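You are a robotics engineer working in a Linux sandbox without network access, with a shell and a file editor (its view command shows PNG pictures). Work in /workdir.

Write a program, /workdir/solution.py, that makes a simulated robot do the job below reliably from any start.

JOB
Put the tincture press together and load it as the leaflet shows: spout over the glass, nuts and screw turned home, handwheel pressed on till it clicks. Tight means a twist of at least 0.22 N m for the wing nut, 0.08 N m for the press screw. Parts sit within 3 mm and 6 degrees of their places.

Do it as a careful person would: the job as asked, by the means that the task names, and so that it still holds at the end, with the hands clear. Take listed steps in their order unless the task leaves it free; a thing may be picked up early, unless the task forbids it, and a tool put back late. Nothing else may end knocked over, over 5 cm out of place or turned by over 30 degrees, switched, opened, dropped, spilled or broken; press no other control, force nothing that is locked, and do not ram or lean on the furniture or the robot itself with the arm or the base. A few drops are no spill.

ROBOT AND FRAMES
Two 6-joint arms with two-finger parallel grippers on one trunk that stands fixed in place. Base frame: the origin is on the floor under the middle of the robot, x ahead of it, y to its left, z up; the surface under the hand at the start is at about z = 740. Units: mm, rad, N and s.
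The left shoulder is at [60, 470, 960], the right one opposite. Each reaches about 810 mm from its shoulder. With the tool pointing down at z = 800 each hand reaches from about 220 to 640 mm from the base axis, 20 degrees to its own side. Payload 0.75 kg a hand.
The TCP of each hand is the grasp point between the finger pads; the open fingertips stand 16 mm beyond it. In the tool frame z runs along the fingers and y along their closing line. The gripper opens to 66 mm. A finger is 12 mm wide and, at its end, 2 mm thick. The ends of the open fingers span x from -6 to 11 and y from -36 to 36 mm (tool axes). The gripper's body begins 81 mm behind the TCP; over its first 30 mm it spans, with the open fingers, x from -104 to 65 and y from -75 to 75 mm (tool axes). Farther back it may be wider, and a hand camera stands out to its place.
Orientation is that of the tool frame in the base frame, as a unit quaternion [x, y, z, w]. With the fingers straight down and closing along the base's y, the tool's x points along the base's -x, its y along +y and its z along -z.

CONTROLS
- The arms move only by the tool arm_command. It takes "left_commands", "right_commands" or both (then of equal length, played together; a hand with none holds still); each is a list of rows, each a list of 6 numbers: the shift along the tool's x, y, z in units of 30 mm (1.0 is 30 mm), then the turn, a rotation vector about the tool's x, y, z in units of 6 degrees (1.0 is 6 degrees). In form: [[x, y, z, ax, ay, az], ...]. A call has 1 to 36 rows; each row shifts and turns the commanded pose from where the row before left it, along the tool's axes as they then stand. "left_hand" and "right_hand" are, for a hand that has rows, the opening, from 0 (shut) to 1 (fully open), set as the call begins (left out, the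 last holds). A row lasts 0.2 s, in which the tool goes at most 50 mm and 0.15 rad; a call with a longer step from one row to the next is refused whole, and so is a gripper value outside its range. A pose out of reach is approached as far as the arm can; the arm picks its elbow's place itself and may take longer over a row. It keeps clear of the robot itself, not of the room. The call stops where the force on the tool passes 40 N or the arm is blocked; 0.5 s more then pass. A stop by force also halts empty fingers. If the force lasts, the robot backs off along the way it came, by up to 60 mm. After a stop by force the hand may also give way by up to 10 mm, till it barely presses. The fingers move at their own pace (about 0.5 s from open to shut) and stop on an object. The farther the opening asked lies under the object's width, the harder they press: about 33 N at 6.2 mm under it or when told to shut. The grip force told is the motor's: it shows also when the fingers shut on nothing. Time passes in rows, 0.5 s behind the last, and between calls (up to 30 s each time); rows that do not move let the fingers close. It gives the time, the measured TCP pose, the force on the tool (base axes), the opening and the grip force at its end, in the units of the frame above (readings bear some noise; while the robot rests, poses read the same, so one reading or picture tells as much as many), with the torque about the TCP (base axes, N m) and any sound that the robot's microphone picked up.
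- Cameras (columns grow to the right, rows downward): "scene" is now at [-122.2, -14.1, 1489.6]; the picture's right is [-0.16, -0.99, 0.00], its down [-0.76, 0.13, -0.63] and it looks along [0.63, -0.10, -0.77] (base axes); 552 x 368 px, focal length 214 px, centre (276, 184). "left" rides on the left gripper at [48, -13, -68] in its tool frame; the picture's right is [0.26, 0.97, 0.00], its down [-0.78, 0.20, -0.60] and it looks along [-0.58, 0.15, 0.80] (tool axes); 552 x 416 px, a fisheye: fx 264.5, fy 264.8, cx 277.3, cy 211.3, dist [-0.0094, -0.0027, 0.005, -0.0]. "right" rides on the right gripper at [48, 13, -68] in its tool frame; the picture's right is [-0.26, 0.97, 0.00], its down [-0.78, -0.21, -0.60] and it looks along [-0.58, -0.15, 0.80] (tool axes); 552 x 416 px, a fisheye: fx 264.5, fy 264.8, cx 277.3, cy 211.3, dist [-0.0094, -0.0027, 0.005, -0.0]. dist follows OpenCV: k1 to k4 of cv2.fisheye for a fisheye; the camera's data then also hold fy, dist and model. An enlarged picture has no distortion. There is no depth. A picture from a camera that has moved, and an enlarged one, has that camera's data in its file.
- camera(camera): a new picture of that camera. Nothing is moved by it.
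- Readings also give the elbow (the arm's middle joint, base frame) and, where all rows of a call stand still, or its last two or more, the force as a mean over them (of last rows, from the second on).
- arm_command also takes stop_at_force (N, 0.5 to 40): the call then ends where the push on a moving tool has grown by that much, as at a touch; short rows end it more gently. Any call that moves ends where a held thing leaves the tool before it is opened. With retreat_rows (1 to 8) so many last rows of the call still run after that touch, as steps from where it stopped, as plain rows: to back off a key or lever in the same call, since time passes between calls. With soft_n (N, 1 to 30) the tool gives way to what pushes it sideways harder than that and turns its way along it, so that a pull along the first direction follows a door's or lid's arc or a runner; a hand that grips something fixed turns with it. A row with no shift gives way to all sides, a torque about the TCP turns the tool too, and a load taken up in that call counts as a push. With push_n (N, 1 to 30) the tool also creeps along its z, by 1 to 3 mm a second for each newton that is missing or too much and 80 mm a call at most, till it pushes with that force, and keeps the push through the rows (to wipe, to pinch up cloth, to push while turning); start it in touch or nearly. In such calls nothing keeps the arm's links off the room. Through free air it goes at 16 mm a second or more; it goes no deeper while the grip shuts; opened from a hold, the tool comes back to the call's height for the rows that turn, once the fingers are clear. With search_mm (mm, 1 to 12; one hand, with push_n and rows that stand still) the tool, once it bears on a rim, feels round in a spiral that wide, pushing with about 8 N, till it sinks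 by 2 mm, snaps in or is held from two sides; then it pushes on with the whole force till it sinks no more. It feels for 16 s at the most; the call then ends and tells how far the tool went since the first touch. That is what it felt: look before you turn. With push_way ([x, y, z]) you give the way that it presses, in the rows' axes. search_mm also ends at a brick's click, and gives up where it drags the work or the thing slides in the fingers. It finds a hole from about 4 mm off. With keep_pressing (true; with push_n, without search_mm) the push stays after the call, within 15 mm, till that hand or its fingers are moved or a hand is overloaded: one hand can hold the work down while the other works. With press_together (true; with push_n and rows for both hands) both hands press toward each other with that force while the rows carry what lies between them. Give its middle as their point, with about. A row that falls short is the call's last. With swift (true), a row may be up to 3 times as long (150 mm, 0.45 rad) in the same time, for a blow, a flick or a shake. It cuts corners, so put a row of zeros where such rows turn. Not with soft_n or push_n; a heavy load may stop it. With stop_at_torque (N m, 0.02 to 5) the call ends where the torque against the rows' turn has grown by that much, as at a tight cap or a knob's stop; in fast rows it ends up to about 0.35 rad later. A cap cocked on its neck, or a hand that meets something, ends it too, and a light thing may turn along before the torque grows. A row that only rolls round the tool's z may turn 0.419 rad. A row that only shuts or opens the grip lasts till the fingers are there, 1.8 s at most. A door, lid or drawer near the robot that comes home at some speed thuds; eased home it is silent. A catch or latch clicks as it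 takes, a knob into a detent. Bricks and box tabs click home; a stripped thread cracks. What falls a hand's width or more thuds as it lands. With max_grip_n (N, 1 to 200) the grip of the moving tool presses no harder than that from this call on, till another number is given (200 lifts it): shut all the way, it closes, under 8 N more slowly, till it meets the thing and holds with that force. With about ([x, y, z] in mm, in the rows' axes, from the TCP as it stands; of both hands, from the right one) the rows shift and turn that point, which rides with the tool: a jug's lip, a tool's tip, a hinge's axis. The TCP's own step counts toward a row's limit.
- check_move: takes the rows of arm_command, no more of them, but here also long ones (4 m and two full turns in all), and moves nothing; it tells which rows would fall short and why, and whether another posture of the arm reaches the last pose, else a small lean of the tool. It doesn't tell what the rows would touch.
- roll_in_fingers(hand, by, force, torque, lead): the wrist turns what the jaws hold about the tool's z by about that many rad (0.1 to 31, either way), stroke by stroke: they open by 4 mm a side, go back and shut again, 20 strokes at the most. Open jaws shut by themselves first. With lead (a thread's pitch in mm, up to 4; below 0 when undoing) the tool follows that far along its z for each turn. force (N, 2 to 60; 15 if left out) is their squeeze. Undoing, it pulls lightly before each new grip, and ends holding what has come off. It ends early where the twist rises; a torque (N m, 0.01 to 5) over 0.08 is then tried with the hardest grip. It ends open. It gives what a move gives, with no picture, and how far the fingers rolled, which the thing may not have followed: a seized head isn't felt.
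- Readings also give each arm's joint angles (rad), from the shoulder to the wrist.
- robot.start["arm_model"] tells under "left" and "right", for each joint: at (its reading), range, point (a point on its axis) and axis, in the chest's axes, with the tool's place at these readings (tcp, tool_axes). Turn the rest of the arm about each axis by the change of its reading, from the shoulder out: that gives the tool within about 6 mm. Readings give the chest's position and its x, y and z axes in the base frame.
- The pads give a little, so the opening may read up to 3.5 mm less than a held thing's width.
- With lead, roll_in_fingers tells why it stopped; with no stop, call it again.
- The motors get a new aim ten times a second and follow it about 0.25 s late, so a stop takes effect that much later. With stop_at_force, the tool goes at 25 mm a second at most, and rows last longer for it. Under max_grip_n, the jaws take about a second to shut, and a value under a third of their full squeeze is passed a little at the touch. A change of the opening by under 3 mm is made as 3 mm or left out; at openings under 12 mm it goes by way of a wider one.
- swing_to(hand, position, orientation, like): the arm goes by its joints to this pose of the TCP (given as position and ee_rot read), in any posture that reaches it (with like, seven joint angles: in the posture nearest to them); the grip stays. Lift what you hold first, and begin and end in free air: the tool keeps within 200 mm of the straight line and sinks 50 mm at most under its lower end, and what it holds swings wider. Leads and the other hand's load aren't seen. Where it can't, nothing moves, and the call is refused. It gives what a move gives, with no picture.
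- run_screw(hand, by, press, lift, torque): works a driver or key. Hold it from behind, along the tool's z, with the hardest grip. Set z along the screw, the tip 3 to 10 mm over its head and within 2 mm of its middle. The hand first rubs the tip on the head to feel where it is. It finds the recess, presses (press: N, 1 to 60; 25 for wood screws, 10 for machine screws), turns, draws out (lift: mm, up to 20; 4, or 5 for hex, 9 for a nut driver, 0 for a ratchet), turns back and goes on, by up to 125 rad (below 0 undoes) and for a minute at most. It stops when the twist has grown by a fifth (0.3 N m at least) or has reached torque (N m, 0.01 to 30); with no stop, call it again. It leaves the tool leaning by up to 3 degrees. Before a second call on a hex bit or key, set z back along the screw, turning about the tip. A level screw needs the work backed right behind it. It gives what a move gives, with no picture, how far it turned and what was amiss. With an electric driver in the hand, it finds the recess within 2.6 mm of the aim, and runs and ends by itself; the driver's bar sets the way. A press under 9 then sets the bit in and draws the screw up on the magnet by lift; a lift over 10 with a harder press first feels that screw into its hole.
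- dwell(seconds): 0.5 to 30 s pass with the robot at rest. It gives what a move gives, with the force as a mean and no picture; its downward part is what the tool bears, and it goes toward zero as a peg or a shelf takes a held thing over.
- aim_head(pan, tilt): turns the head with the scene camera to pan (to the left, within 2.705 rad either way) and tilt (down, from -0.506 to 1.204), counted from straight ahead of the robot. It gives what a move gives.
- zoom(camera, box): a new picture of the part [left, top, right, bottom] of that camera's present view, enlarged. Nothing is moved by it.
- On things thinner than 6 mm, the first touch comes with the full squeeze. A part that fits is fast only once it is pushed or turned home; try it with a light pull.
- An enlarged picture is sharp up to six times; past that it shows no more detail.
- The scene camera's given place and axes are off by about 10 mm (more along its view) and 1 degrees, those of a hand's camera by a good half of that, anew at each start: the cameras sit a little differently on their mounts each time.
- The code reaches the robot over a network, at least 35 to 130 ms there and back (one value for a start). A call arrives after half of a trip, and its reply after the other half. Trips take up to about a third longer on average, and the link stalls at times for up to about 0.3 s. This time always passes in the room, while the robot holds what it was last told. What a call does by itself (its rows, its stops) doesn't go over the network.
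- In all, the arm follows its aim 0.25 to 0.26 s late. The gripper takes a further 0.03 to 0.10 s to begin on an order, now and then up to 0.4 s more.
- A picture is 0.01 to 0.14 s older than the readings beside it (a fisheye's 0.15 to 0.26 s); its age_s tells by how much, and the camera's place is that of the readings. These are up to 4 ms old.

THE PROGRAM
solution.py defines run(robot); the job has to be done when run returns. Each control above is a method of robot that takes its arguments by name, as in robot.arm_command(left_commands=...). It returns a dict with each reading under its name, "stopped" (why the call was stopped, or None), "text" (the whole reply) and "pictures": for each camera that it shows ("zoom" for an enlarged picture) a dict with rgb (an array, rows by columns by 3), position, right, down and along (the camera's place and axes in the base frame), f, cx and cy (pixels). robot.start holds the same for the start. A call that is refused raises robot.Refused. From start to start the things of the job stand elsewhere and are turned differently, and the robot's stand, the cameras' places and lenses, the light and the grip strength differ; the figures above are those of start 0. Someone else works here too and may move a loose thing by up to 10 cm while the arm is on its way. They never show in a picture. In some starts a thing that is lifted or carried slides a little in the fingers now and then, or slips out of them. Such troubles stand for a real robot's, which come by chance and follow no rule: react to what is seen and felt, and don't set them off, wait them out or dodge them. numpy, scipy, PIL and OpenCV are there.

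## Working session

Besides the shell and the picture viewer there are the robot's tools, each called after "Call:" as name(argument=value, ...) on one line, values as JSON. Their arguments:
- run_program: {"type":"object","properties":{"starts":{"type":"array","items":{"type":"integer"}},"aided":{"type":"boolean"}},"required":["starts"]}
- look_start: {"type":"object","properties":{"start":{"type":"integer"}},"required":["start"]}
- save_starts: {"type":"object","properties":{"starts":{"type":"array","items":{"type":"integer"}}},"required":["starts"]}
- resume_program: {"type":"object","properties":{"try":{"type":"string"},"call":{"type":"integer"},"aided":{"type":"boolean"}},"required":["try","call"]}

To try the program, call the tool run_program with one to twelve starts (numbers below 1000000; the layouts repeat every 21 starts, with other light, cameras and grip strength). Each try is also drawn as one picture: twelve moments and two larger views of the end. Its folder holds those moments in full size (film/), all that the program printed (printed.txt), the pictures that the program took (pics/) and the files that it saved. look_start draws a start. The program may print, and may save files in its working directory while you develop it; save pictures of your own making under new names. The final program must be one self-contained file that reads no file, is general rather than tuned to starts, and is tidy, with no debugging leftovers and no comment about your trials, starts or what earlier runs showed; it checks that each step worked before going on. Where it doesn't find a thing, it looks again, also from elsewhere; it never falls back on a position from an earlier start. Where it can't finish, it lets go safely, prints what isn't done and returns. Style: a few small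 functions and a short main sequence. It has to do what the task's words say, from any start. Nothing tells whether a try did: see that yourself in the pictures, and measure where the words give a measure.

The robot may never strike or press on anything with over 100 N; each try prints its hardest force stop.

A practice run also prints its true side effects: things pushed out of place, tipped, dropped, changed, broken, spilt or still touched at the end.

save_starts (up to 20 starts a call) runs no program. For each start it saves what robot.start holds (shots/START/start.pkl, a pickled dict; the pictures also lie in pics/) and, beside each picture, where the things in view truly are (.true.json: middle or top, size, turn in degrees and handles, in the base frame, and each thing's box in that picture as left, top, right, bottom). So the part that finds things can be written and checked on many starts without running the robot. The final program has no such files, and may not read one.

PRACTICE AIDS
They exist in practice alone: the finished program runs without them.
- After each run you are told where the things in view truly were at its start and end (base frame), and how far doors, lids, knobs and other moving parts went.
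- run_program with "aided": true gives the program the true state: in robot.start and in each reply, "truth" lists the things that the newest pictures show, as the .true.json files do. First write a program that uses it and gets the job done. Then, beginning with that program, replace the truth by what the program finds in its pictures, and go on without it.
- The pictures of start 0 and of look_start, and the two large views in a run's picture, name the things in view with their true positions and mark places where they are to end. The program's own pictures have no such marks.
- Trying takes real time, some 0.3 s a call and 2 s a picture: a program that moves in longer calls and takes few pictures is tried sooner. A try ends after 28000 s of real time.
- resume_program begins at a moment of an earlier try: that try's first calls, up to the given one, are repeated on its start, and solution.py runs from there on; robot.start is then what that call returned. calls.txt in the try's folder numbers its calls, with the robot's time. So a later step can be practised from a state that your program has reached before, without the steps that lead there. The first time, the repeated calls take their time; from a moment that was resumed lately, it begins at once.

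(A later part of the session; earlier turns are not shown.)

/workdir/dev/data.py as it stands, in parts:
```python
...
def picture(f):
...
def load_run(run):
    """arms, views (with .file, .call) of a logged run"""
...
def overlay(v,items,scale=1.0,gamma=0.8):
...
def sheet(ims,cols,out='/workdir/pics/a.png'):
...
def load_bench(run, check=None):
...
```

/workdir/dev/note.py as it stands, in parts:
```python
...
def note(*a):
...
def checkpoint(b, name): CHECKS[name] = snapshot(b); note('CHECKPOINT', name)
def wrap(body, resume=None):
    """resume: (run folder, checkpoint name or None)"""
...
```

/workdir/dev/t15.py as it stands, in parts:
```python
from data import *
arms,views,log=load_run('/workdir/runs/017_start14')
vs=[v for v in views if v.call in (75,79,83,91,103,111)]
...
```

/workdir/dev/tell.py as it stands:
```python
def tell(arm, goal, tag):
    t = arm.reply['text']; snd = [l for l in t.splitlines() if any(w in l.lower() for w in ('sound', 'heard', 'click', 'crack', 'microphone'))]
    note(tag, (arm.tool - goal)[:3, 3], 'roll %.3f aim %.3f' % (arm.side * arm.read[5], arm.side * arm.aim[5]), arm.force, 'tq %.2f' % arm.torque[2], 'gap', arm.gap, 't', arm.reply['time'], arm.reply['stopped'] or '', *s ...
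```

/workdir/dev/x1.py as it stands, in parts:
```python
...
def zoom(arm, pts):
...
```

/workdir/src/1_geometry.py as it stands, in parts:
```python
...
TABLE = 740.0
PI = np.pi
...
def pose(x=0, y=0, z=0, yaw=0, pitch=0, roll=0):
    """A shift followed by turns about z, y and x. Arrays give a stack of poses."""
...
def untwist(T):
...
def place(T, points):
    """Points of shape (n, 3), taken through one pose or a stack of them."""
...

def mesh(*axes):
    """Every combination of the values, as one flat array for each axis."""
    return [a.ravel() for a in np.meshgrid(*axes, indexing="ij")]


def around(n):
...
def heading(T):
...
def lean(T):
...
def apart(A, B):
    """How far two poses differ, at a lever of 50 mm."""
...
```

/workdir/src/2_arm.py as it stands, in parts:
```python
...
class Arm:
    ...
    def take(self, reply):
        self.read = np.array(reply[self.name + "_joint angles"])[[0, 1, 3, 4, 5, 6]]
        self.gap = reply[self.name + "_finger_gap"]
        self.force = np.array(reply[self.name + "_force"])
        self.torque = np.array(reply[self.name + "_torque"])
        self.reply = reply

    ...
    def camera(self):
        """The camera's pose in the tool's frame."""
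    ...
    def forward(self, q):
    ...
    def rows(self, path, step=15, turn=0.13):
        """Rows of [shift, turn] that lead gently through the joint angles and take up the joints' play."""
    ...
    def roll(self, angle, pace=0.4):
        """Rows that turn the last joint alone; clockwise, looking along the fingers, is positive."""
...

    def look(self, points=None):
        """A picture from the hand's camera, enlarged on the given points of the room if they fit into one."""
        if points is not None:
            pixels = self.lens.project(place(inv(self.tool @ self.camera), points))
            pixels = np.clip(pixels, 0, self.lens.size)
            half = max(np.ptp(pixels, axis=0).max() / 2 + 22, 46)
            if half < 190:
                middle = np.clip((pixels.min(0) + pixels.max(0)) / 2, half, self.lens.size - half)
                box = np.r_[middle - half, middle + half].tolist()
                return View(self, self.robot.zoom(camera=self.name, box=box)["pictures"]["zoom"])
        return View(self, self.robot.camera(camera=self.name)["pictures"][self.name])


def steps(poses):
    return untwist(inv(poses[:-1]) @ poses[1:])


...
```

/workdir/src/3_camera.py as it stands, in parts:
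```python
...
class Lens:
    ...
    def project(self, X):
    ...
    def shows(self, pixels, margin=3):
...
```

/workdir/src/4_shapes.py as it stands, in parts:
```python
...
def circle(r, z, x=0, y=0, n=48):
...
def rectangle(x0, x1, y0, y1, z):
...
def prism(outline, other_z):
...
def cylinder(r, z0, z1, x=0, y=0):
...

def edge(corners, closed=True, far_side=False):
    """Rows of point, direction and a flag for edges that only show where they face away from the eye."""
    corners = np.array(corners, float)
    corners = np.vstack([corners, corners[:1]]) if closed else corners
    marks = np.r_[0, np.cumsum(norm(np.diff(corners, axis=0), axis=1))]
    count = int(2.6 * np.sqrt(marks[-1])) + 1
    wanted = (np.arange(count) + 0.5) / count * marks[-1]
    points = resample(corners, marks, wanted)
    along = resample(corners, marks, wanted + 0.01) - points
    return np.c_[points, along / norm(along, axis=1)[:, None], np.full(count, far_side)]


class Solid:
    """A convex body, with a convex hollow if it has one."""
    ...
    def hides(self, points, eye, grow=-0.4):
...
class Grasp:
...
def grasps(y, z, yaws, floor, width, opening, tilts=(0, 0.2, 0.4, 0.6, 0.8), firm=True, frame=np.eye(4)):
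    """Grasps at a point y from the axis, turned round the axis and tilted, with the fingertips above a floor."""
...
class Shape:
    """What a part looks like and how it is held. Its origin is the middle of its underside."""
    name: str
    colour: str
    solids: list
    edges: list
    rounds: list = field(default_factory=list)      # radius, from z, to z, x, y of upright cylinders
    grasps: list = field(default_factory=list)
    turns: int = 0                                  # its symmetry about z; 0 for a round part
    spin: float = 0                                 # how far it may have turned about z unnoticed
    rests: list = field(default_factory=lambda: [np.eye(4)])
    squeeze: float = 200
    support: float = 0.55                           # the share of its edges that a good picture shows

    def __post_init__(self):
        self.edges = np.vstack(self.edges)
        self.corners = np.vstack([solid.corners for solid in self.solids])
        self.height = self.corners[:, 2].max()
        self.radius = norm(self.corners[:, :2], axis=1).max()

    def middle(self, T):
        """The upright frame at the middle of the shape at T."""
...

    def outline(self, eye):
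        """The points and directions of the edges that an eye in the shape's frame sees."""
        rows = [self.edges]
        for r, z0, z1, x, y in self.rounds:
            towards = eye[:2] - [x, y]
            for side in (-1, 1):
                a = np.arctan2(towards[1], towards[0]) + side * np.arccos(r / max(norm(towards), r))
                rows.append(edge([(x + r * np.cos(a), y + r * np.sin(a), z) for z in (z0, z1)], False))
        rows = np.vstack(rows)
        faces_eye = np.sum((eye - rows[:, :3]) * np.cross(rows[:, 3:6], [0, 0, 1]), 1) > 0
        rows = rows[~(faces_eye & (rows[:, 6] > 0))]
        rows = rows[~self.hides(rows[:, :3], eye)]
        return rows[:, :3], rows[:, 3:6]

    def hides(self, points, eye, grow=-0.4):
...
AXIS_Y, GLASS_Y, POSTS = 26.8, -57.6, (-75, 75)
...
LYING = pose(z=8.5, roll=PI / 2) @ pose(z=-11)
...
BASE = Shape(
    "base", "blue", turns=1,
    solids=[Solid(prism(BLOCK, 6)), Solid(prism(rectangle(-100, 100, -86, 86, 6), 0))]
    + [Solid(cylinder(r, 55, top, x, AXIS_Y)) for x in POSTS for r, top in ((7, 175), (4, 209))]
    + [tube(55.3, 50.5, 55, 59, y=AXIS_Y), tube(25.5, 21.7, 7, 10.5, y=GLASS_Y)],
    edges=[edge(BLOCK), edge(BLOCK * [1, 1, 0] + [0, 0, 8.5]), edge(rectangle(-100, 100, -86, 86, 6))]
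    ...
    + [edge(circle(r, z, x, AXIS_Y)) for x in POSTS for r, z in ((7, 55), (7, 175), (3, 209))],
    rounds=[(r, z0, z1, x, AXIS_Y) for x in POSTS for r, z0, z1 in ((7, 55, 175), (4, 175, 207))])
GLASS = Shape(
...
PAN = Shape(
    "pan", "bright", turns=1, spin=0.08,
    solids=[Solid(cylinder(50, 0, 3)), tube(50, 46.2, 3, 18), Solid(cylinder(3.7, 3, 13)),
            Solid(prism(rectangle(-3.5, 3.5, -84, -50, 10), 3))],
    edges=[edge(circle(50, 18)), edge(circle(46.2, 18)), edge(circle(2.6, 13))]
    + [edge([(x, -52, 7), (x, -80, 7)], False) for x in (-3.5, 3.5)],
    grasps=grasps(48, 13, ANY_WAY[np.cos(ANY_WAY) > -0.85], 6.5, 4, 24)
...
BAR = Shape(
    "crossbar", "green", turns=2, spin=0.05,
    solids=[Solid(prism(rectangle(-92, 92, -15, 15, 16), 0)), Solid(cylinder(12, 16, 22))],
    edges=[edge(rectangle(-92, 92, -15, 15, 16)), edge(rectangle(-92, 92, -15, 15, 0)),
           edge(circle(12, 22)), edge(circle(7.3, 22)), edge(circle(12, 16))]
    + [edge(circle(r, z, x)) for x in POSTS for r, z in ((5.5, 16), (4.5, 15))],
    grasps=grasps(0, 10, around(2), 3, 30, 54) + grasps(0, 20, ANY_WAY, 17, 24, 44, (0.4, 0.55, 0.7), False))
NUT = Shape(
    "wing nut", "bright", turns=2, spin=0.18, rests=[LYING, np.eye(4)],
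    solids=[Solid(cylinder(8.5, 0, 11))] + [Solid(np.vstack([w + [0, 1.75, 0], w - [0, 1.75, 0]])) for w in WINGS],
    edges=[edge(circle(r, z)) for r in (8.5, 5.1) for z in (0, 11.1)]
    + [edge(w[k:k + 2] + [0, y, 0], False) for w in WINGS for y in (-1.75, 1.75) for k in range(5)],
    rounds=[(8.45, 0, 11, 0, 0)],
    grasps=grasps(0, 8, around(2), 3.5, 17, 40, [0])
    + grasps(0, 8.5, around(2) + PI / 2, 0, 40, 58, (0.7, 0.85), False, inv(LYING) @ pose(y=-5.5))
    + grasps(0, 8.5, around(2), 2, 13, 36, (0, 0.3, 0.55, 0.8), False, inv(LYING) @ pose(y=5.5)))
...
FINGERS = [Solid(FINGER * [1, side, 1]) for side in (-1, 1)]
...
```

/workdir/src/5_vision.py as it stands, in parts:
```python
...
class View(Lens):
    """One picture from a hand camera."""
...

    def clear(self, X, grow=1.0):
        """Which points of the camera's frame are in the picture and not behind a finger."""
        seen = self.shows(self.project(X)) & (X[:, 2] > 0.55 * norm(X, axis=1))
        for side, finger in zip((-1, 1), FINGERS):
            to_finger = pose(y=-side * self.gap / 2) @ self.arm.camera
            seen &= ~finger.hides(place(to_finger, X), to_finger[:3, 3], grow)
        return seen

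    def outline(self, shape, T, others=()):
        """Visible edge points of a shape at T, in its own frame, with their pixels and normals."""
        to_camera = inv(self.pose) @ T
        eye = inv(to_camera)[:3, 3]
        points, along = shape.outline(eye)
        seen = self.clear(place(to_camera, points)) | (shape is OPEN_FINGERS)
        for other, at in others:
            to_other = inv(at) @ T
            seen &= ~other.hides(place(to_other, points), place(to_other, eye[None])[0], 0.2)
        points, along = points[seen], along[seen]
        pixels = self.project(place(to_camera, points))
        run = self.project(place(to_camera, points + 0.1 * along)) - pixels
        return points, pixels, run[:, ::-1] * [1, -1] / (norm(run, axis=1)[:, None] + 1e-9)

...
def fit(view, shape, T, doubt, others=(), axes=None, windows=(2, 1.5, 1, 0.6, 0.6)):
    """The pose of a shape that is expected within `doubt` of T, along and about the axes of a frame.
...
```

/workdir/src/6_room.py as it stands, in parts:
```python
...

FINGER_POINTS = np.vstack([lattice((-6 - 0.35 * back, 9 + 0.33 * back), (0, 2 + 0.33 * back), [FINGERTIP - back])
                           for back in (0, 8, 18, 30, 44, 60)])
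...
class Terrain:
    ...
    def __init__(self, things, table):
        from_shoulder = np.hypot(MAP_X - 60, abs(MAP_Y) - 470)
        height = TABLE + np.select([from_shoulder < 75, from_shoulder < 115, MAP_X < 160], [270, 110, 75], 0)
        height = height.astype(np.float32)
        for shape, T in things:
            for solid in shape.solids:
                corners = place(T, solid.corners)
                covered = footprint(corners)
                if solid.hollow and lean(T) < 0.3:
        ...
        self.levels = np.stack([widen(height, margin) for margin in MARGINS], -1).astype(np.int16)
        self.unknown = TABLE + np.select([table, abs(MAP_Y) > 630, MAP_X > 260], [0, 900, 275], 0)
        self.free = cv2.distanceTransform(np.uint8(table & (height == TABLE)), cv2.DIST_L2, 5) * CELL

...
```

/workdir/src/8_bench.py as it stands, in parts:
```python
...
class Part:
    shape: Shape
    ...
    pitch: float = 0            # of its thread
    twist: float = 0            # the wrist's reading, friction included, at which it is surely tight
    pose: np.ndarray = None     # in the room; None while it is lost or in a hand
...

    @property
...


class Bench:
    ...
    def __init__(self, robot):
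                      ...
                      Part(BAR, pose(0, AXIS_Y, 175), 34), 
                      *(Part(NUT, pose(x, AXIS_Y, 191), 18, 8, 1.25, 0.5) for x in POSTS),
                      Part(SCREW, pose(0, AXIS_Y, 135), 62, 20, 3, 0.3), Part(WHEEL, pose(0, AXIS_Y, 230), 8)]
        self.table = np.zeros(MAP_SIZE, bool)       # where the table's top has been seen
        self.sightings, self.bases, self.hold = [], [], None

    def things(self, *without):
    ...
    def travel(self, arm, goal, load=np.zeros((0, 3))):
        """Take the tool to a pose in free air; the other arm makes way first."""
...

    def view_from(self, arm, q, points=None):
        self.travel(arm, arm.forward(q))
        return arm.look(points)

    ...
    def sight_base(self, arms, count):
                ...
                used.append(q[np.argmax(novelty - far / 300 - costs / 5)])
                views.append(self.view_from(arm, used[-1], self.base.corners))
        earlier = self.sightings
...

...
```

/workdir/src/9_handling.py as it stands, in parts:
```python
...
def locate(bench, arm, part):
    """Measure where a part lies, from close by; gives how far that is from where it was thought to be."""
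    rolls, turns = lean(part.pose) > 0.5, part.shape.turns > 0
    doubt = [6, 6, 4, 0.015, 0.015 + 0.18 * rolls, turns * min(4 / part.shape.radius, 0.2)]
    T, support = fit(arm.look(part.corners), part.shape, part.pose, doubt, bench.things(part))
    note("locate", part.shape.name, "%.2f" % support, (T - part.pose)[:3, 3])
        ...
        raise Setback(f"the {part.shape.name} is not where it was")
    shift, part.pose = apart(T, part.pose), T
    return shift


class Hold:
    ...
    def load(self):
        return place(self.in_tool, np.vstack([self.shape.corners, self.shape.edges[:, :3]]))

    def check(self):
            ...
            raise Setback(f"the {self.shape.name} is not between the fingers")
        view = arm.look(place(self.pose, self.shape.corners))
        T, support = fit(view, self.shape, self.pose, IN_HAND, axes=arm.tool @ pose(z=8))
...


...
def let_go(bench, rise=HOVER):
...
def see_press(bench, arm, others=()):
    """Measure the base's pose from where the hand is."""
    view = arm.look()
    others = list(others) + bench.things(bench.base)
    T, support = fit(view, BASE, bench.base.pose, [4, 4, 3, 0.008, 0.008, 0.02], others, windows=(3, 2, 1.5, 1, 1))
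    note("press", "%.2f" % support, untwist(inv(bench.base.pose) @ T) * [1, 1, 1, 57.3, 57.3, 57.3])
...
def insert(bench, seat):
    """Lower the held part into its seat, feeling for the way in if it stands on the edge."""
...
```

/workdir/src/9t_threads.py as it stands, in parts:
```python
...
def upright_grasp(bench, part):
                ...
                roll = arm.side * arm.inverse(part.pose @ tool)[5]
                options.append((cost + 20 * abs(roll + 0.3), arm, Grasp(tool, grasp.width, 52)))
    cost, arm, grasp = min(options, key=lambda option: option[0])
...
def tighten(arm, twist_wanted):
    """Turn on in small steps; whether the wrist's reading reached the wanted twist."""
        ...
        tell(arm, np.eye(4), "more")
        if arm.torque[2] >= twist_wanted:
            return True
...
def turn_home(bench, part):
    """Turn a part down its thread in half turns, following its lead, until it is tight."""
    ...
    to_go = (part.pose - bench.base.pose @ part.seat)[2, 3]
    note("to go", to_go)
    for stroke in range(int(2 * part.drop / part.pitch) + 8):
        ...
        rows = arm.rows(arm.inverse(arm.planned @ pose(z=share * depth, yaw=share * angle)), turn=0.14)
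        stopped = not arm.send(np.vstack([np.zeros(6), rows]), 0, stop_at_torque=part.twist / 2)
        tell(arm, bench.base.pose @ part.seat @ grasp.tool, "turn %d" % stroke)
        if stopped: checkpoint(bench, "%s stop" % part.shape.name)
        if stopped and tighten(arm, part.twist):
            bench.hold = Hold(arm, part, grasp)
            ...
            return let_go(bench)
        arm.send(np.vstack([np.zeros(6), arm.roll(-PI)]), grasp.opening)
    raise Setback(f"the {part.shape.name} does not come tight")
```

```bash
cd /workdir && python3 - <<'E'
import re
f='/workdir/src/4_shapes.py'; s=open(f).read()
s=s.replace("# radius, from z, to z, x, y of upright cylinders","# the radius and the two ends of each cylinder")
a=s.index('        for r, z0, z1, x, y in self.rounds:'); b=s.index('        rows = np.vstack(rows)')
s=s[:a]+'''        for r, *ends in self.rounds:
            axis = unit(np.subtract(*ends))
            side = np.cross(axis, eye - ends[0])
            share = min(r / norm(side), 1)
            for sign in (-1, 1):
                rows.append(edge(ends + r * (sign * np.sqrt(1 - share**2) * unit(side)
                                             + share * unit(np.cross(side, axis))), False))
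'''+s[b:]
s=s.replace('rounds=[(r, z0, z1, x, AXIS_Y) for x','rounds=[(r, (x, AXIS_Y, z0), (x, AXIS_Y, z1)) for x')
s=re.sub(r'\(([\d.]+), (\d+), (\d+), 0, 0\)',r'upright(\1, \2, \3)',s)
s=s.replace('def edge(','''def upright(r, z0, z1):
    return r, (0, 0, z0), (0, 0, z1)


def edge(''',1)
s=s.replace('''edge(circle(2.6, 13))]
    + [edge([(x, -52, 7), (x, -80, 7)], False) for x in (-3.5, 3.5)],''','''edge(circle(2.6, 13)),
           edge(place(pose(0, -45.9, 7, roll=PI / 2), circle(2.2, 0)))], rounds=[(3, (0, -52, 7), (0, -79, 7))],''')
s=s.replace("Solid(prism(rectangle(-3.5, 3.5, -84, -50, 10), 3))],","Solid(place(pose(0, -50, 7, roll=PI / 2), cylinder(3, 0, 34)))],")
open(f,'w').write(s)
f='/workdir/src/1_geometry.py'; s=open(f).read()
s=s.replace('def mesh(','''def unit(v):
    return v / norm(v)


def mesh(''',1); open(f,'w').write(s)
E
grep -n "rounds" src/4_shapes.py
cat > dev/t5.py <<'E'
from data import *
def observations(k,runs=[f'015_start{s}' for s in (14,1,6,3)]):
    sh=getattr(S,k); obs=[]
    for r in runs:
        run='/workdir/runs/'+r; arms,views,log=load_run(run); notes,cal,bases=pickle.load(open(run+'/notes.pkl','rb'))
        for a,(o,m) in zip(arms.values(),cal): a.offsets,a.mount_error=o,m
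        V={v.call:v for v in views}
        for call,name,T0,e in notes:
            if norm(e[-1][:3])>10 or not(name==sh.name or (k=='HOLDER' and name=='press screw')): continue
            v=V[call]
            if k=='HOLDER' and name!='holder': T0=T0@pose(z=-8)
            T,sup=fit(v,sh,T0,[6,6,4,.015,.015,0.2*(k=='NUT')]); obs.append((v,T,sup,T0))
    return sh,obs
def crop(v,sh,T,size=300):
    uv=v.project(place(inv(v.pose)@T,sh.corners)); uv=np.clip(uv,0,v.size); c=(uv.min(0)+uv.max(0))/2; h=np.ptp(uv,axis=0).max()/2+6; k=size/2/h
    im=cv2.warpAffine((255*v.rgb**.8).astype(np.uint8),np.array([[k,0,size/2-k*c[0]],[0,k,size/2-k*c[1]]]),(size,size),flags=cv2.INTER_CUBIC)
    for u in v.outline(sh,T)[1]: cv2.circle(im,tuple(np.round(((u-c)*k+size/2)*16).astype(int).tolist()),14,(255,0,255) if sh.colour!='red' else (0,255,255),-1,cv2.LINE_AA,4)
    return im
if __name__=='__main__':
    ims=[]
    for k in sys.argv[1:]:
        sh,obs=observations(k); print(k,' '.join('%.2f/%+.1f/%+.1f'%(s,(T-T0)[2,3],57.3*heading(inv(T0)@T)) for v,T,s,T0 in obs))
        obs.sort(key=lambda o:-o[2]); ims+=[crop(v,sh,T,420) for v,T,s,_ in (obs*6)[:6]]
    sheet(ims,3)
E
cd dev && python3 t5.py PAN
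```

```text
84:    rounds: list = field(default_factory=list)      # the radius and the two ends of each cylinder
109:        for r, *ends in self.rounds:
150:    rounds=[(r, (x, AXIS_Y, z0), (x, AXIS_Y, z1)) for x in POSTS for r, z0, z1 in ((7, 55, 175), (4, 175, 207))])
155:    + [edge(circle(21, z)[::-1], far_side=True) for z in (38.4, 40.6)], rounds=[upright(21, 2, 42)],
162:           edge(place(pose(0, -45.9, 7, roll=PI / 2), circle(2.2, 0)))], rounds=[(3, (0, -52, 7), (0, -79, 7))],
173:    edges=[edge(circle(33, 65)), edge(circle(29.5, 63.8))], rounds=[upright(33, 2, 63)],
178:    edges=[edge(circle(24.5, 40))], rounds=[upright(26.5, 8, 32)],
184:    rounds=[upright(12, 8, 33)],
198:    rounds=[upright(8.45, 0, 11)],
209:    rounds=[upright(5.8, 43, 85), upright(4.5, 2, 41)],
PAN 0.78/+0.8/+1.2 0.75/+0.7/-2.9 0.82/-0.1/-0.0 0.66/-0.4/-4.0 0.80/+3.0/+0.9 0.74/+0.6/-0.6 0.79/-0.1/+1.5 0.76/+0.7/+1.5
```

View /workdir/pics/a.png

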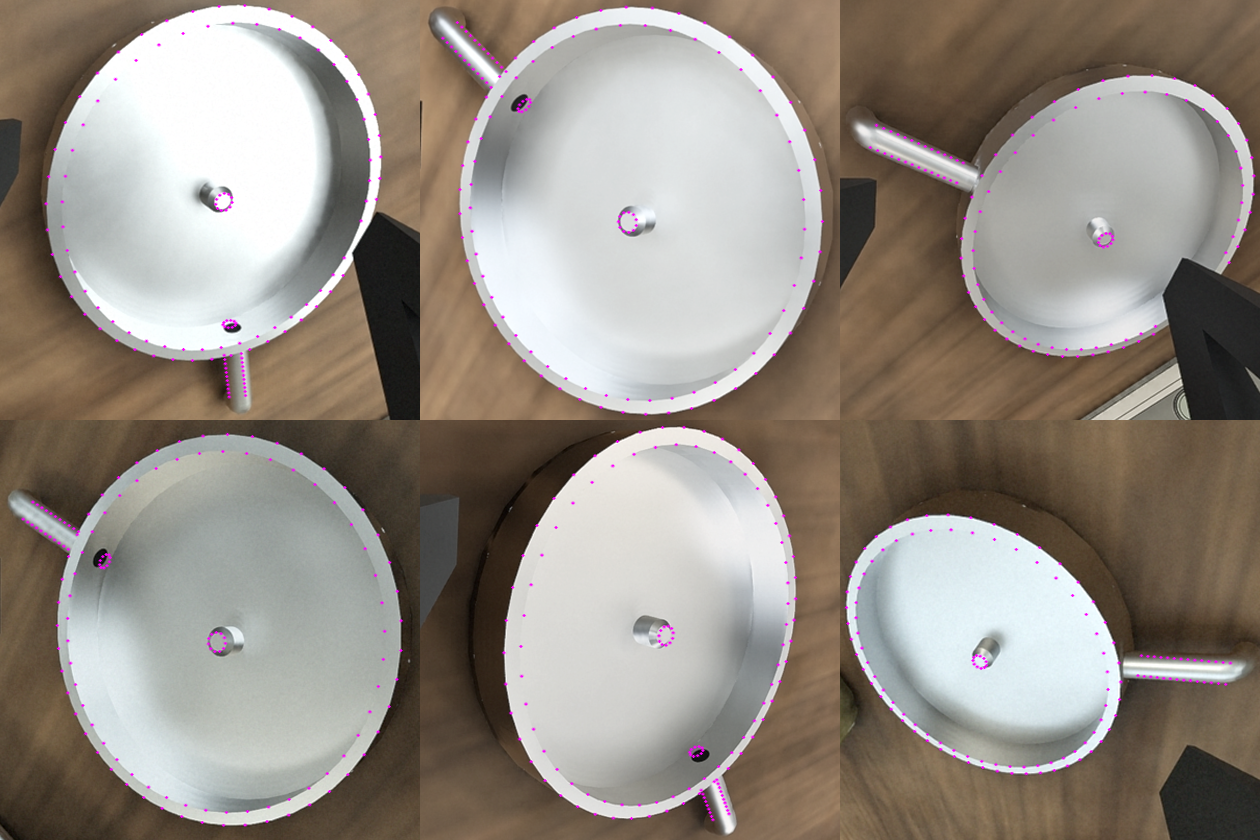

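```bash
cd /workdir/dev && cat > t16.py <<'E'
from t5 import *
import copy
sh,obs=observations('PAN')
arms,views,log=load_run('/workdir/runs/017_start14'); st=pickle.load(open('/workdir/runs/017_start14/state.pkl','rb'))
for a,d in zip(arms.values(),st['arms']): vars(a).update(d)
V={v.call:v for v in views}
T0=pose(410,493,740,np.radians(-85))@pose(y=18); T1=pose(445,303,796,np.radians(-13))@pose(y=18)
more=[(V[75],pose(x=-5)@T0),(V[79],pose(x=-5)@T0),(V[111],pose(x=-5)@T1)]
for zh,rh,zt,rt in [(7,2.2,7,3),(8.5,2.5,8.5,3),(8.5,2.5,8.5,2.6),(8.5,2.5,8.5,3.6),(9,2.5,9,3),(8,2.5,8,3)]:
    s=Shape('pan','bright',PAN.solids,[edge(circle(50, 18)), edge(circle(46.2, 18)), edge(circle(2.6, 13)),edge(place(pose(0, -45.9, zh, roll=PI / 2), circle(rh, 0)))],rounds=[(rt,(0,-52,zt),(0,-79,zt))],turns=1,spin=.08)
    out=[(fit(v,s,T0,[6,6,4,.015,.015,0]),T0) for v,T0 in [(o[0],o[3]) for o in obs]+more]
    print(zh,rh,zt,rt,'%.3f'%np.mean([o[0][1] for o in out]),np.array([57.3*heading(inv(T0)@T) for (T,_),T0 in out]).round(1))
E
python3 t16.py
```

```text
7 2.2 7 3 0.771 [ 1.1 -2.8 -0.  -4.1  0.9 -0.6  1.5  1.5  1.6  0.9  0.4]
8.5 2.5 8.5 3 0.787 [ 0.8 -1.1 -0.5  2.8  0.3  0.9  1.2  1.6  1.1  0.1 -0. ]
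8.5 2.5 8.5 2.6 0.822 [ 1.2 -1.5 -0.4  2.4  0.7  0.4  0.8  1.   1.4  0.1  0.3]
8.5 2.5 8.5 3.6 0.778 [ 0.4 -1.5  0.3 -1.2  0.5 -0.5  0.9  1.6  0.6  0.2  0.3]
9 2.5 9 3 0.805 [ 0.6 -0.8 -0.6  3.2  0.1  1.2  1.1  0.4  0.1  0.2 -0.2]
8 2.5 8 3 0.788 [ 0.9 -1.4 -0.3  2.5  0.7  0.5  1.3  0.9  0.5  0.2  0.1]
```

```bash
cd /workdir && python3 - <<'E'
f='/workdir/src/4_shapes.py'; s=open(f).read()
s=s.replace("pose(0, -45.9, 7, roll=PI / 2), circle(2.2, 0)))], rounds=[(3, (0, -52, 7), (0, -79, 7))]","pose(0, -45.9, 8.8, roll=PI / 2), circle(2.5, 0)))],\n    rounds=[(2.7, (0, -52, 8.8), (0, -79, 8.8))]")
s=s.replace("pose(0, -50, 7, roll=PI / 2), cylinder(3, 0, 34)","pose(0, -50, 8.8, roll=PI / 2), cylinder(2.7, 0, 36)")
s=s.replace('around(2) + PI / 2, 0, 40, 58','around(2) + PI / 2, -1, 40, 58')
open(f,'w').write(s)
f='/workdir/src/6_room.py'; s=open(f).read()
s=s.replace("(-6 - 0.35 * back, 9 + 0.33 * back)","(-2 - 0.35 * back, 10 + 0.3 * back)")
s=s.replace("[270, 110, 75], 0)","[270, 110, 75], -8)").replace("(height == TABLE)","(height < TABLE)").replace("[0, 900, 275], 0)","[-8, 900, 275], -8)")
open(f,'w').write(s)
f='/workdir/src/9_handling.py'; s=open(f).read()
a=s.index('    rolls, turns = '); b=s.index('    T, support = fit(arm.look(part.corners)')
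s=s[:a]+'''    lying = lean(part.pose) > 0.5
    doubt = [6, 6, 4, 0.015, 0.015, 0.2 * lying]\n'''+s[b:]
s=s.replace('''    shift, part.pose = apart(T''','''    if lying:   # a nut rocks on its hub, but it is grasped as if it lay level
        T = NUT.middle(T) @ pose(z=-8.5) @ LYING
    shift, part.pose = apart(T''')
open(f,'w').write(s)
f='/workdir/dev/x7.py'; s=open(f).read()
open(f,'w').write(s)
E
./build.sh note.py aid.py tell.py x7.py
```

```text
1181 solution.py
```

Call:
resume_program(try="023_start14", call=440, aided=true)

```text
start 14: the program ran to its end; ended at 1231 s after 109 calls; force stops 0; side effects: press screw is still touched; picture: runs/025_start14/film.png
truly, at the start (base frame, mm): tincture press base middle [447.0, 294.0, 844.0], turned -3.0 degrees; dram glass middle [274.0, 582.0, 762.0], turned 78.0 degrees; spouted drip pan middle [410.0, 493.0, 749.0], turned -85.0 degrees; grooved drain disc middle [290.0, 491.0, 745.0], turned 83.0 degrees; perforated sleeve middle [406.0, 671.0, 772.0], turned 128.0 degrees; muslin herb bundle middle [532.0, 534.0, 760.0], turned 94.0 degrees; black press plate middle [318.0, 24.0, 757.0], turned -85.0 degrees; green crossbar middle [543.0, 149.0, 751.0], turned 12.0 degrees; wing nut middle [479.0, -48.0, 748.0], turned 93.0 degrees; wing nut middle [431.0, -104.0, 748.0], turned 100.0 degrees; press screw middle [526.0, 35.0, 803.0], turned -89.0 degrees; red handwheel middle [266.0, 129.0, 750.0], turned 139.0 degrees; press screw holder middle [526.0, 35.0, 760.0], turned -89.0 degrees
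truly, at the end (base frame, mm): tincture press base middle [448.0, 295.0, 844.0], turned -2.0 degrees; dram glass middle [445.0, 238.0, 770.0], turned -18.0 degrees; spouted drip pan middle [446.0, 304.0, 805.0], turned -12.0 degrees; perforated sleeve middle [450.0, 322.0, 832.0], turned -78.0 degrees; black press plate middle [450.0, 323.0, 867.0], turned -77.0 degrees; green crossbar middle [449.0, 321.0, 926.0], turned -2.0 degrees; wing nut middle [374.0, 324.0, 942.0], turned 89.0 degrees; wing nut middle [524.0, 318.0, 942.0], turned -123.0 degrees; press screw middle [443.0, 318.0, 1008.0], turned 88.0 degrees; red handwheel middle [266.0, 129.0, 750.0], turned 139.0 degrees; press screw holder middle [524.0, 38.0, 760.0], turned -88.0 degrees
<run_path>.Setback: the base is not where it was
real 268
```

```bash
cd /workdir && cat runs/025*/notes.txt | grep -v CHECK | cut -c1-150
```

```text
441 locate wing nut 0.79 [-4.9  2.3  1.5]
441 [ 0. 57.  0.]
441 plan wing nut left [348.  -4. 740.] cost 8+10+28 tilt 0.70
445 locate wing nut 0.89 [ 0.4 -1.8 -0.7]
448 locate wing nut 0.94 [0.  0.1 0.5]
449 at [-0.2 -1.5 -1.8  0.3 -0.1  0.2]
452 hand wing nut 0.94 gap 38.4 [  1.   -1.3   1.5 -12.2   0.6  -9.2]
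454 hand wing nut 0.94 gap 38.4 [  1.   -1.5   1.5 -13.1   0.1  -9.5]
456 down [ 0.8 -2.2  0.2]
460 locate wing nut 0.66 [-0.5 -0.5  0.7]
460 plan wing nut left goal cost 0+3+0 tilt 0.00
463 locate wing nut 0.62 [ 1.3 -0.9  0.5]
465 locate wing nut 0.57 [ 0.  -0.1 -0.2]
466 at [-2.1  0.8  0.8  0.3 -0.7 -0.1]
469 hand wing nut 0.67 gap 15.8 [ 2.2 -0.5 -1.3 -0.1  1.1  0.8]
471 hand wing nut 0.58 gap 15.8 [ 2.1 -0.4 -1.1 -0.   1.4  0.3]
472 press 0.86 [-1.   1.4 -0.6  0.1 -0.   0.3]
472 off [-3.5 -2.9 12.   0.1  1.1  0.5]
477 hand wing nut 0.62 gap 15.8 [ 2.1 -0.4 -1.3 -0.   1.8  0.4]
478 press 0.84 [ 0.2  0.2  0.   0.1 -0.1 -0. ]
478 off [-0.2 -0.3 -0.7 -0.   0.4  0.1]
479 depth 11 [ 0.3 -2.1 17.7] [ 1.9 -2.3 12.7]
480 search [-0.6  1.2  7.1] [-3.   0.6  0. ] , tilt: [0.543, 0.887]
stopped in row 3 (left hand): it sank and bears again, or is held from two sides; the commanded pose is now the measured one
481 depth 5.5 [ 0.7 -0.   7.9] [-8.4  2.6  0.6]
485 press 0.88 [-0.3  0.4  0.1 -0.1  0.2  0.1]
486 locate wing nut 0.63 [-0.2  0.2  0.4]
486 SEATED [ -0.2   0.6   8.5  -0.1  -0.5 -76.8]
489 locate wing nut 0.63 [-0.3 -0.3  0.1]
494 locate wing nut 0.62 [ 0.3 -0.2 -0.5]
495 at [-0.   1.1 -0.3  0.  -0.   0. ]
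495 to go 8.040074215416666
496 turn 0 [0.7 0.3 7.2] roll 1.997 aim 2.012 [ 5.9 -1.4  7.6] tq 0.10 gap 15.8 t 1060.5 
498 turn 1 [2.6 2.8 2.8] roll 1.995 aim 2.012 [ 2.   0.7 -0.3] tq 0.15 gap 14.9 t 1070.1 
500 turn 2 [3.  3.7 1.4] roll 1.997 aim 2.012 [3.9 0.9 0.2] tq 0.11 gap 14.6 t 1079.4 
502 turn 3 [ 2.5  2.8 -0.3] roll 1.997 aim 2.012 [ 9.2 -0.7  0.7] tq 0.11 gap 14.9 t 1088.6 
504 turn 4 [ 1.8  2.  -0.3] roll 2.002 aim 2.012 [ 4.6  0.7 -0.3] tq 0.09 gap 14.9 t 1097.8 
506 turn 5 [ 1.6  2.1 -0.5] roll 2.004 aim 2.012 [ 3.8  0.  -0.4] tq 0.12 gap 14.9 t 1107.1 
508 turn 6 [ 2.4  2.9 -0.7] roll 2.007 aim 2.012 [10.  -1.1  0.4] tq 0.18 gap 14.9 t 1116.3 
510 turn 7 [ 3.6  4.9 -1.2] roll 2.007 aim 2.012 [ 4.3 -0.1  0. ] tq 0.13 gap 14.9 t 1126.3 
512 turn 8 [ 3.3  5.4 -1.2] roll 2.007 aim 2.012 [ 5.   0.9 -0.4] tq 0.16 gap 14.9 t 1136.8 
514 turn 9 [ 2.6  3.8 -0.5] roll 2.005 aim 2.012 [ 5.1 -0.1  0.2] tq 0.12 gap 14.9 t 1146.6 
516 turn 10 [ 3.2  4.5 -1.5] roll 2.005 aim 2.012 [ 2.8  1.4 -0.4] tq 0.15 gap 14.9 t 1156.8 
518 turn 11 [ 3.7  5.3 -1.5] roll 2.007 aim 2.012 [10.4 -0.9  0. ] tq 0.17 gap 14.9 t 1167.3 
520 turn 12 [ 3.1  5.6 -1.5] roll 2.005 aim 2.012 [ 2.8  1.1 -1.1] tq 0.23 gap 14.9 t 1178.7 
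522 turn 13 [-2.8 -1.  -1.5] roll -1.037 aim -1.029 [-1.2  0.6  0.3] tq -0.19 gap 14.9 t 1183.4 stopped in row 4 (left hand): the torque grew by the a
523 more [515.4 316.8 949.1] roll -1.018 aim -0.994 [ 2.8 -1.1  2.4] tq 0.18 gap 14.9 t 1184.8 
524 more [515.4 316.8 949.1] roll -0.983 aim -0.959 [ 0.9 -0.8  0.6] tq 0.26 gap 14.9 t 1186.2 
525 more [515.7 317.7 949.1] roll -0.951 aim -0.924 [-1.9 -0.2 -0.1] tq 0.39 gap 15.2 t 1187.6 
526 more [515.7 317.7 949.1] roll -0.922 aim -0.889 [-3.2 -0.3 -0.5] tq 0.38 gap 15.2 t 1189.0 
527 more [515.3 317.9 949.1] roll -0.883 aim -0.854 [-4.2  0.   0.3] tq 0.45 gap 15.2 t 1190.3 
528 more [515.6 317.8 949.4] roll -0.853 aim -0.819 [-3.  -0.4 -0.3] tq 0.47 gap 15.5 t 1191.7 
529 more [515.6 317.9 949.4] roll -0.812 aim -0.784 [ 1.1 -2.7  1.2] tq 0.48 gap 15.5 t 1193.1 
530 more [516.1 318.2 949.3] roll -0.784 aim -0.749 [-0.9 -0.9 -0.6] tq 0.52 gap 15.8 t 1194.5 
534 press 0.97 [ 0.7 -0.1  0.5 -0.2 -0.2  0.7]
535 locate wing nut 0.68 [ 2.  -0.1  1.5]
535 HOME [-0.  -0.1  0.3 -0.2  0.9 57.8]
535 plan press screw left goal cost 8+5+0 tilt 0.40
538 locate press screw 0.83 [-4.5  1.  -1.6]
542 locate press screw 0.78 [-0.6 -0.4 -0.1]
543 at [ 0.8  1.3  1.7 -0.1 -0.3  0.1]
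546 hand press screw 0.75 gap 21.1 [-0.2  0.2 -2.8  0.2 -0.2  1. ]
548 hand press screw 0.75 gap 21.1 [-0.4  0.2 -2.7  0.1  0.1  0.6]
549 press 0.49 [ 1.2 -1.1 -1.6 -0.   0.  -0.6]
Traceback (most recent call last):
  File "solution.py", line 1134, in run
    try: body(b, LOG)
         ~~~~^^^^^^^^
  File "solution.py", line 1179, in body
    bring(b, part); turn_home(b, part)
    ~~~~~^^^^^^^^^
  File "solution.py", line 1173, in bring
    insert(b, pose(z=-part.drop) @ inv(b.base.pose) @ spot); checkpoint(b, part.shape.name + ' in'); let_go(b)
    ~~~~~~^^^^^^^^^^^^^^^^^^^^^^^^^^^^^^^^^^^^^^^^^^^^^^^^^
  File "solution.py", line 1027, in insert
    goal = align(bench, seat, part.entry + 4)
  File "solution.py", line 1015, in align
    see_press(bench, hold.arm, [(hold.shape, hold.pose)])
    ~~~~~~~~~^^^^^^^^^^^^^^^^^^^^^^^^^^^^^^^^^^^^^^^^^^^^
  File "solution.py", line 1004, in see_press
    raise Setback("the base is not where it was")
<run_path>.Setback: the base is not where it was
```

```bash
cd /workdir/dev && cat > t17.py <<'E'
from data import *
run='025_start14'; b=load_bench(run)
log=pickle.load(open(f'/workdir/runs/{run}/log.pkl','rb'))
fs=sorted(glob.glob(f'/workdir/runs/{run}/pics/*.png'))[-5:]
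arm=b.arms[0]; arm.take(log[-1][2]); v=View(arm,picture(fs[-1]))
im=overlay(v,[(BASE,b.base.pose),(BAR,b.parts[6].pose)],1.3)
sheet([im]+[cv2.resize(np.array(Image.open(f).convert('RGB')),(540,540)) for f in fs[-2:-1]],2)
E
python3 t17.py
```

```text
Traceback (most recent call last):
  File "/workdir/dev/t17.py", line 5, in <module>
    arm=b.arms[0]; arm.take(log[-1][2]); v=View(arm,picture(fs[-1]))
                   ~~~~~~~~^^^^^^^^^^^^
  File "S", line 101, in take
KeyError: 'left_joint angles'
```

View /workdir/pics/a.png

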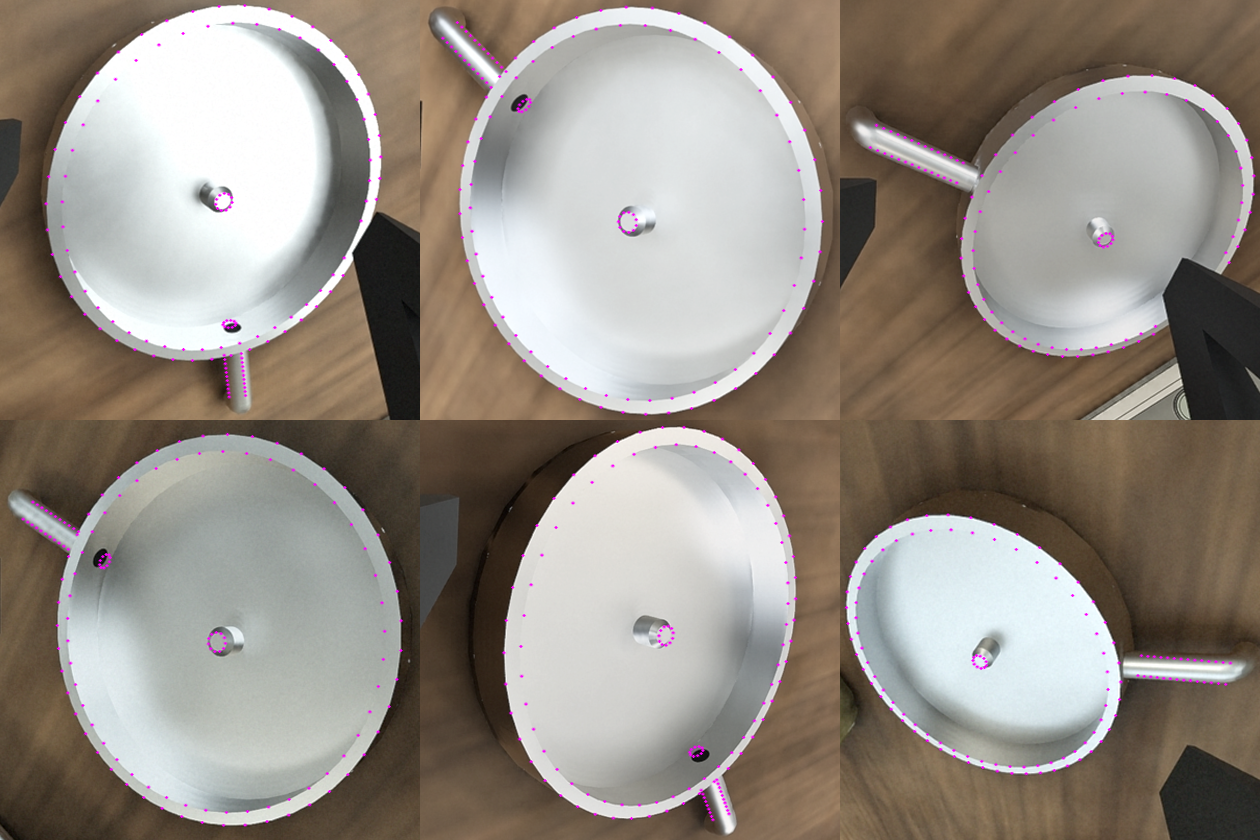

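```bash
cd /workdir/dev && sed -i "s/arm.take(log\[-1\]\[2\])/arm.take([o for _,_,o in log if 'left_force' in o][-1])/" t17.py && rm /workdir/pics/a.png && python3 t17.py
```

```text
(no output)
```

View /workdir/pics/a.png

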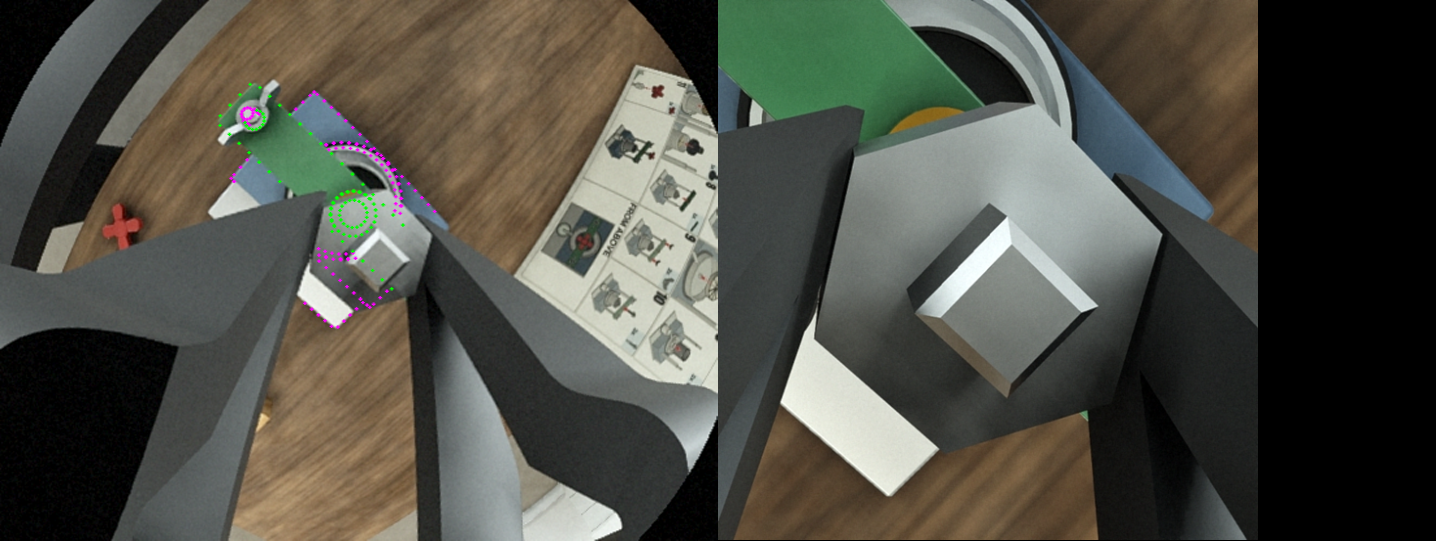

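```bash
cd /workdir && python3 - <<'E'
f='/workdir/src/4_shapes.py'; s=open(f).read()
s=s.replace('grasps(0, 8, around(2), 3.5, 17, 40, [0])','grasps(0, 16, around(2) + PI / 2, 4, 40, 56, [0])')
s=s.replace('''NUT = Shape(''','''FRAME = Shape(
    "base with crossbar", "blue", rounds=BASE.rounds,
    solids=BASE.solids + [Solid(solid.corners + [0, AXIS_Y, 175]) for solid in BAR.solids],
    edges=[BASE.edges[abs(BASE.edges[:, 2] - 57.5) > 2.2], BAR.edges + [0, AXIS_Y, 175, 0, 0, 0, 0]])
NUT = Shape(''')
s=s.replace('''        self.height =''','''        self.cloud = np.vstack([self.corners, self.edges[:, :3]])
        self.height =''')
open(f,'w').write(s)
f='/workdir/src/2_arm.py'; s=open(f).read()
a=s.index('    def look('); b=s.index('def steps(')
s=s[:a]+'''    def clear(self, lens, X, gap):
        """Which points of the camera's frame are in a picture and not behind a finger."""
        seen = lens.shows(lens.project(X)) & (X[:, 2] > 0.55 * norm(X, axis=1))
        for side, finger in zip((-1, 1), FINGERS):
            to_finger = pose(y=-side * gap / 2) @ self.camera
            seen &= ~finger.hides(place(to_finger, X), to_finger[:3, 3], 1.0)
        return seen

    def look(self, shape=None, T=None):
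        """A picture from the hand's camera, enlarged on a shape at T if that is small enough."""
        X = place(inv(self.tool @ self.camera) @ T, shape.cloud) if shape else np.zeros((0, 3))
        pixels = self.lens.project(X[self.clear(self.lens, X, self.gap)])
        half = max(np.ptp(pixels, axis=0).max() / 2 + 22, 46) if len(pixels) else np.inf
        if half > 150:
            return View(self, self.robot.camera(camera=self.name)["pictures"][self.name])
        middle = np.clip((pixels.min(0) + pixels.max(0)) / 2, half, self.lens.size - half)
        box = np.r_[middle - half, middle + half].tolist()
        return View(self, self.robot.zoom(camera=self.name, box=box)["pictures"]["zoom"])


'''+s[b:]
s=s.replace('''        self.torque = np.array(reply[self.name + "_torque"])''','''        self.torque = -np.array(reply[self.name + "_torque"]) @ self.forward(self.read)[:3, 2]''')
open(f,'w').write(s)
f='/workdir/src/5_vision.py'; s=open(f).read()
a=s.index('    def clear('); b=s.index('    def outline(')
s=s[:a]+s[b:]
s=s.replace('self.clear(place(to_camera, points))','self.arm.clear(self, place(to_camera, points), self.gap)')
open(f,'w').write(s)
f='/workdir/src/8_bench.py'; s=open(f).read()
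s=s.replace('''    def view_from(self, arm, q, points=None):
        self.travel(arm, arm.forward(q))
        return arm.look(points)''','''    def view_from(self, arm, q, *target):
        self.travel(arm, arm.forward(q))
        return arm.look(*target)''').replace('used[-1], self.base.corners)','used[-1], BASE, self.base.pose)')
s=s.replace("1.25, 0.5)","1.25, 0.22)").replace("3, 0.3)","3, 0.08)").replace("# the wrist's reading, friction included, at which it is surely tight","# at which it is tight, in N m")
s=s.replace('''        self.table = np''','''        self.bar, self.screw, self.wheel = self.parts[6], self.parts[9], self.parts[10]
        self.table = np''')
open(f,'w').write(s)
f='/workdir/src/9_handling.py'; s=open(f).read()
s=s.replace('arm.look(part.corners)','arm.look(part.shape, part.pose)').replace('arm.look(place(self.pose, self.shape.corners))','arm.look(self.shape, self.pose)')
s=s.replace('np.vstack([self.shape.corners, self.shape.edges[:, :3]])','self.shape.cloud')
s=s.replace('''    view = arm.look()
    others = list(others) + bench.things(bench.base)
    T, support = fit(view, BASE, bench''','''    shape, whole = (FRAME, [bench.base, bench.bar]) if bench.bar.mounted else (BASE, [bench.base])
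    view, others = arm.look(shape, bench.base.pose), list(others) + bench.things(*whole)
    T, support = fit(view, shape, bench''')
open(f,'w').write(s)
f='/workdir/src/9t_threads.py'; s=open(f).read()
s=s.replace('Grasp(tool, grasp.width, 52)','Grasp(tool, grasp.width, grasp.opening)').replace('arm.torque[2] >=','arm.torque >=')
s=s.replace('stop_at_torque=part.twist / 2','stop_at_torque=max(part.twist, 0.12)').replace('tighten(arm, part.twist)','tighten(arm, part.twist + 0.12 + np.median(friction))')
s=s.replace('''    note("to go", to_go)''','''    friction = [0.1]
    note("to go", to_go)''').replace('''arm.roll(-PI)]), grasp.opening)
''','''arm.roll(-PI)]), grasp.opening)
        friction.append(abs(arm.torque))
''')
open(f,'w').write(s)
f='/workdir/dev/tell.py'; s=open(f).read(); s=s.replace('arm.torque[2]','arm.torque'); open(f,'w').write(s)
E
cat > dev/x8.py <<'E'
def body(b, robot):
    part = b.screw; arm = b.hold.arm
    seat = part.seat @ pose(yaw=heading(inv(b.base.pose) @ b.hold.pose))
    insert(b, seat); checkpoint(b, part.shape.name + ' in'); let_go(b)
    see_press(b, arm); locate(b, arm, part); part.mounted = True
    note('SEATED', untwist(inv(b.base.pose @ part.seat) @ part.pose) * DEG); checkpoint(b, part.shape.name + ' seated')
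    turn_home(b, part)
    see_press(b, arm); locate(b, arm, part); note('HOME', untwist(inv(b.base.pose @ part.seat) @ part.pose) * DEG); checkpoint(b, part.shape.name + ' home')
run = wrap(body, ('025_start14', None))
E
./build.sh note.py aid.py tell.py x8.py
```

```text
1180 solution.py
```

Call:
resume_program(try="025_start14", call=549, aided=true)

```text
start 14: the program ran to its end; ended at 1393 s after 47 calls; force stops 0; side effects: none; picture: runs/026_start14/film.png
truly, at the start (base frame, mm): tincture press base middle [447.0, 294.0, 844.0], turned -3.0 degrees; dram glass middle [274.0, 582.0, 762.0], turned 78.0 degrees; spouted drip pan middle [410.0, 493.0, 749.0], turned -85.0 degrees; grooved drain disc middle [290.0, 491.0, 745.0], turned 83.0 degrees; perforated sleeve middle [406.0, 671.0, 772.0], turned 128.0 degrees; muslin herb bundle middle [532.0, 534.0, 760.0], turned 94.0 degrees; black press plate middle [318.0, 24.0, 757.0], turned -85.0 degrees; green crossbar middle [543.0, 149.0, 751.0], turned 12.0 degrees; wing nut middle [479.0, -48.0, 748.0], turned 93.0 degrees; wing nut middle [431.0, -104.0, 748.0], turned 100.0 degrees; press screw middle [526.0, 35.0, 803.0], turned -89.0 degrees; red handwheel middle [266.0, 129.0, 750.0], turned 139.0 degrees; press screw holder middle [526.0, 35.0, 760.0], turned -89.0 degrees
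truly, at the end (base frame, mm): tincture press base middle [448.0, 295.0, 844.0], turned -2.0 degrees; dram glass middle [445.0, 238.0, 770.0], turned -18.0 degrees; spouted drip pan middle [445.0, 304.0, 805.0], turned -12.0 degrees; grooved drain disc middle [450.0, 322.0, 805.0], turned 121.0 degrees; perforated sleeve middle [450.0, 322.0, 832.0], turned -78.0 degrees; muslin herb bundle middle [449.0, 323.0, 830.0], turned -79.0 degrees; black press plate middle [450.0, 323.0, 867.0], turned -77.0 degrees; green crossbar middle [449.0, 321.0, 926.0], turned -2.0 degrees; wing nut middle [374.0, 324.0, 942.0], turned 89.0 degrees; press screw middle [449.0, 321.0, 934.0], turned 88.0 degrees; red handwheel middle [266.0, 129.0, 750.0], turned 139.0 degrees; press screw holder middle [524.0, 38.0, 760.0], turned -88.0 degrees
real 177
```

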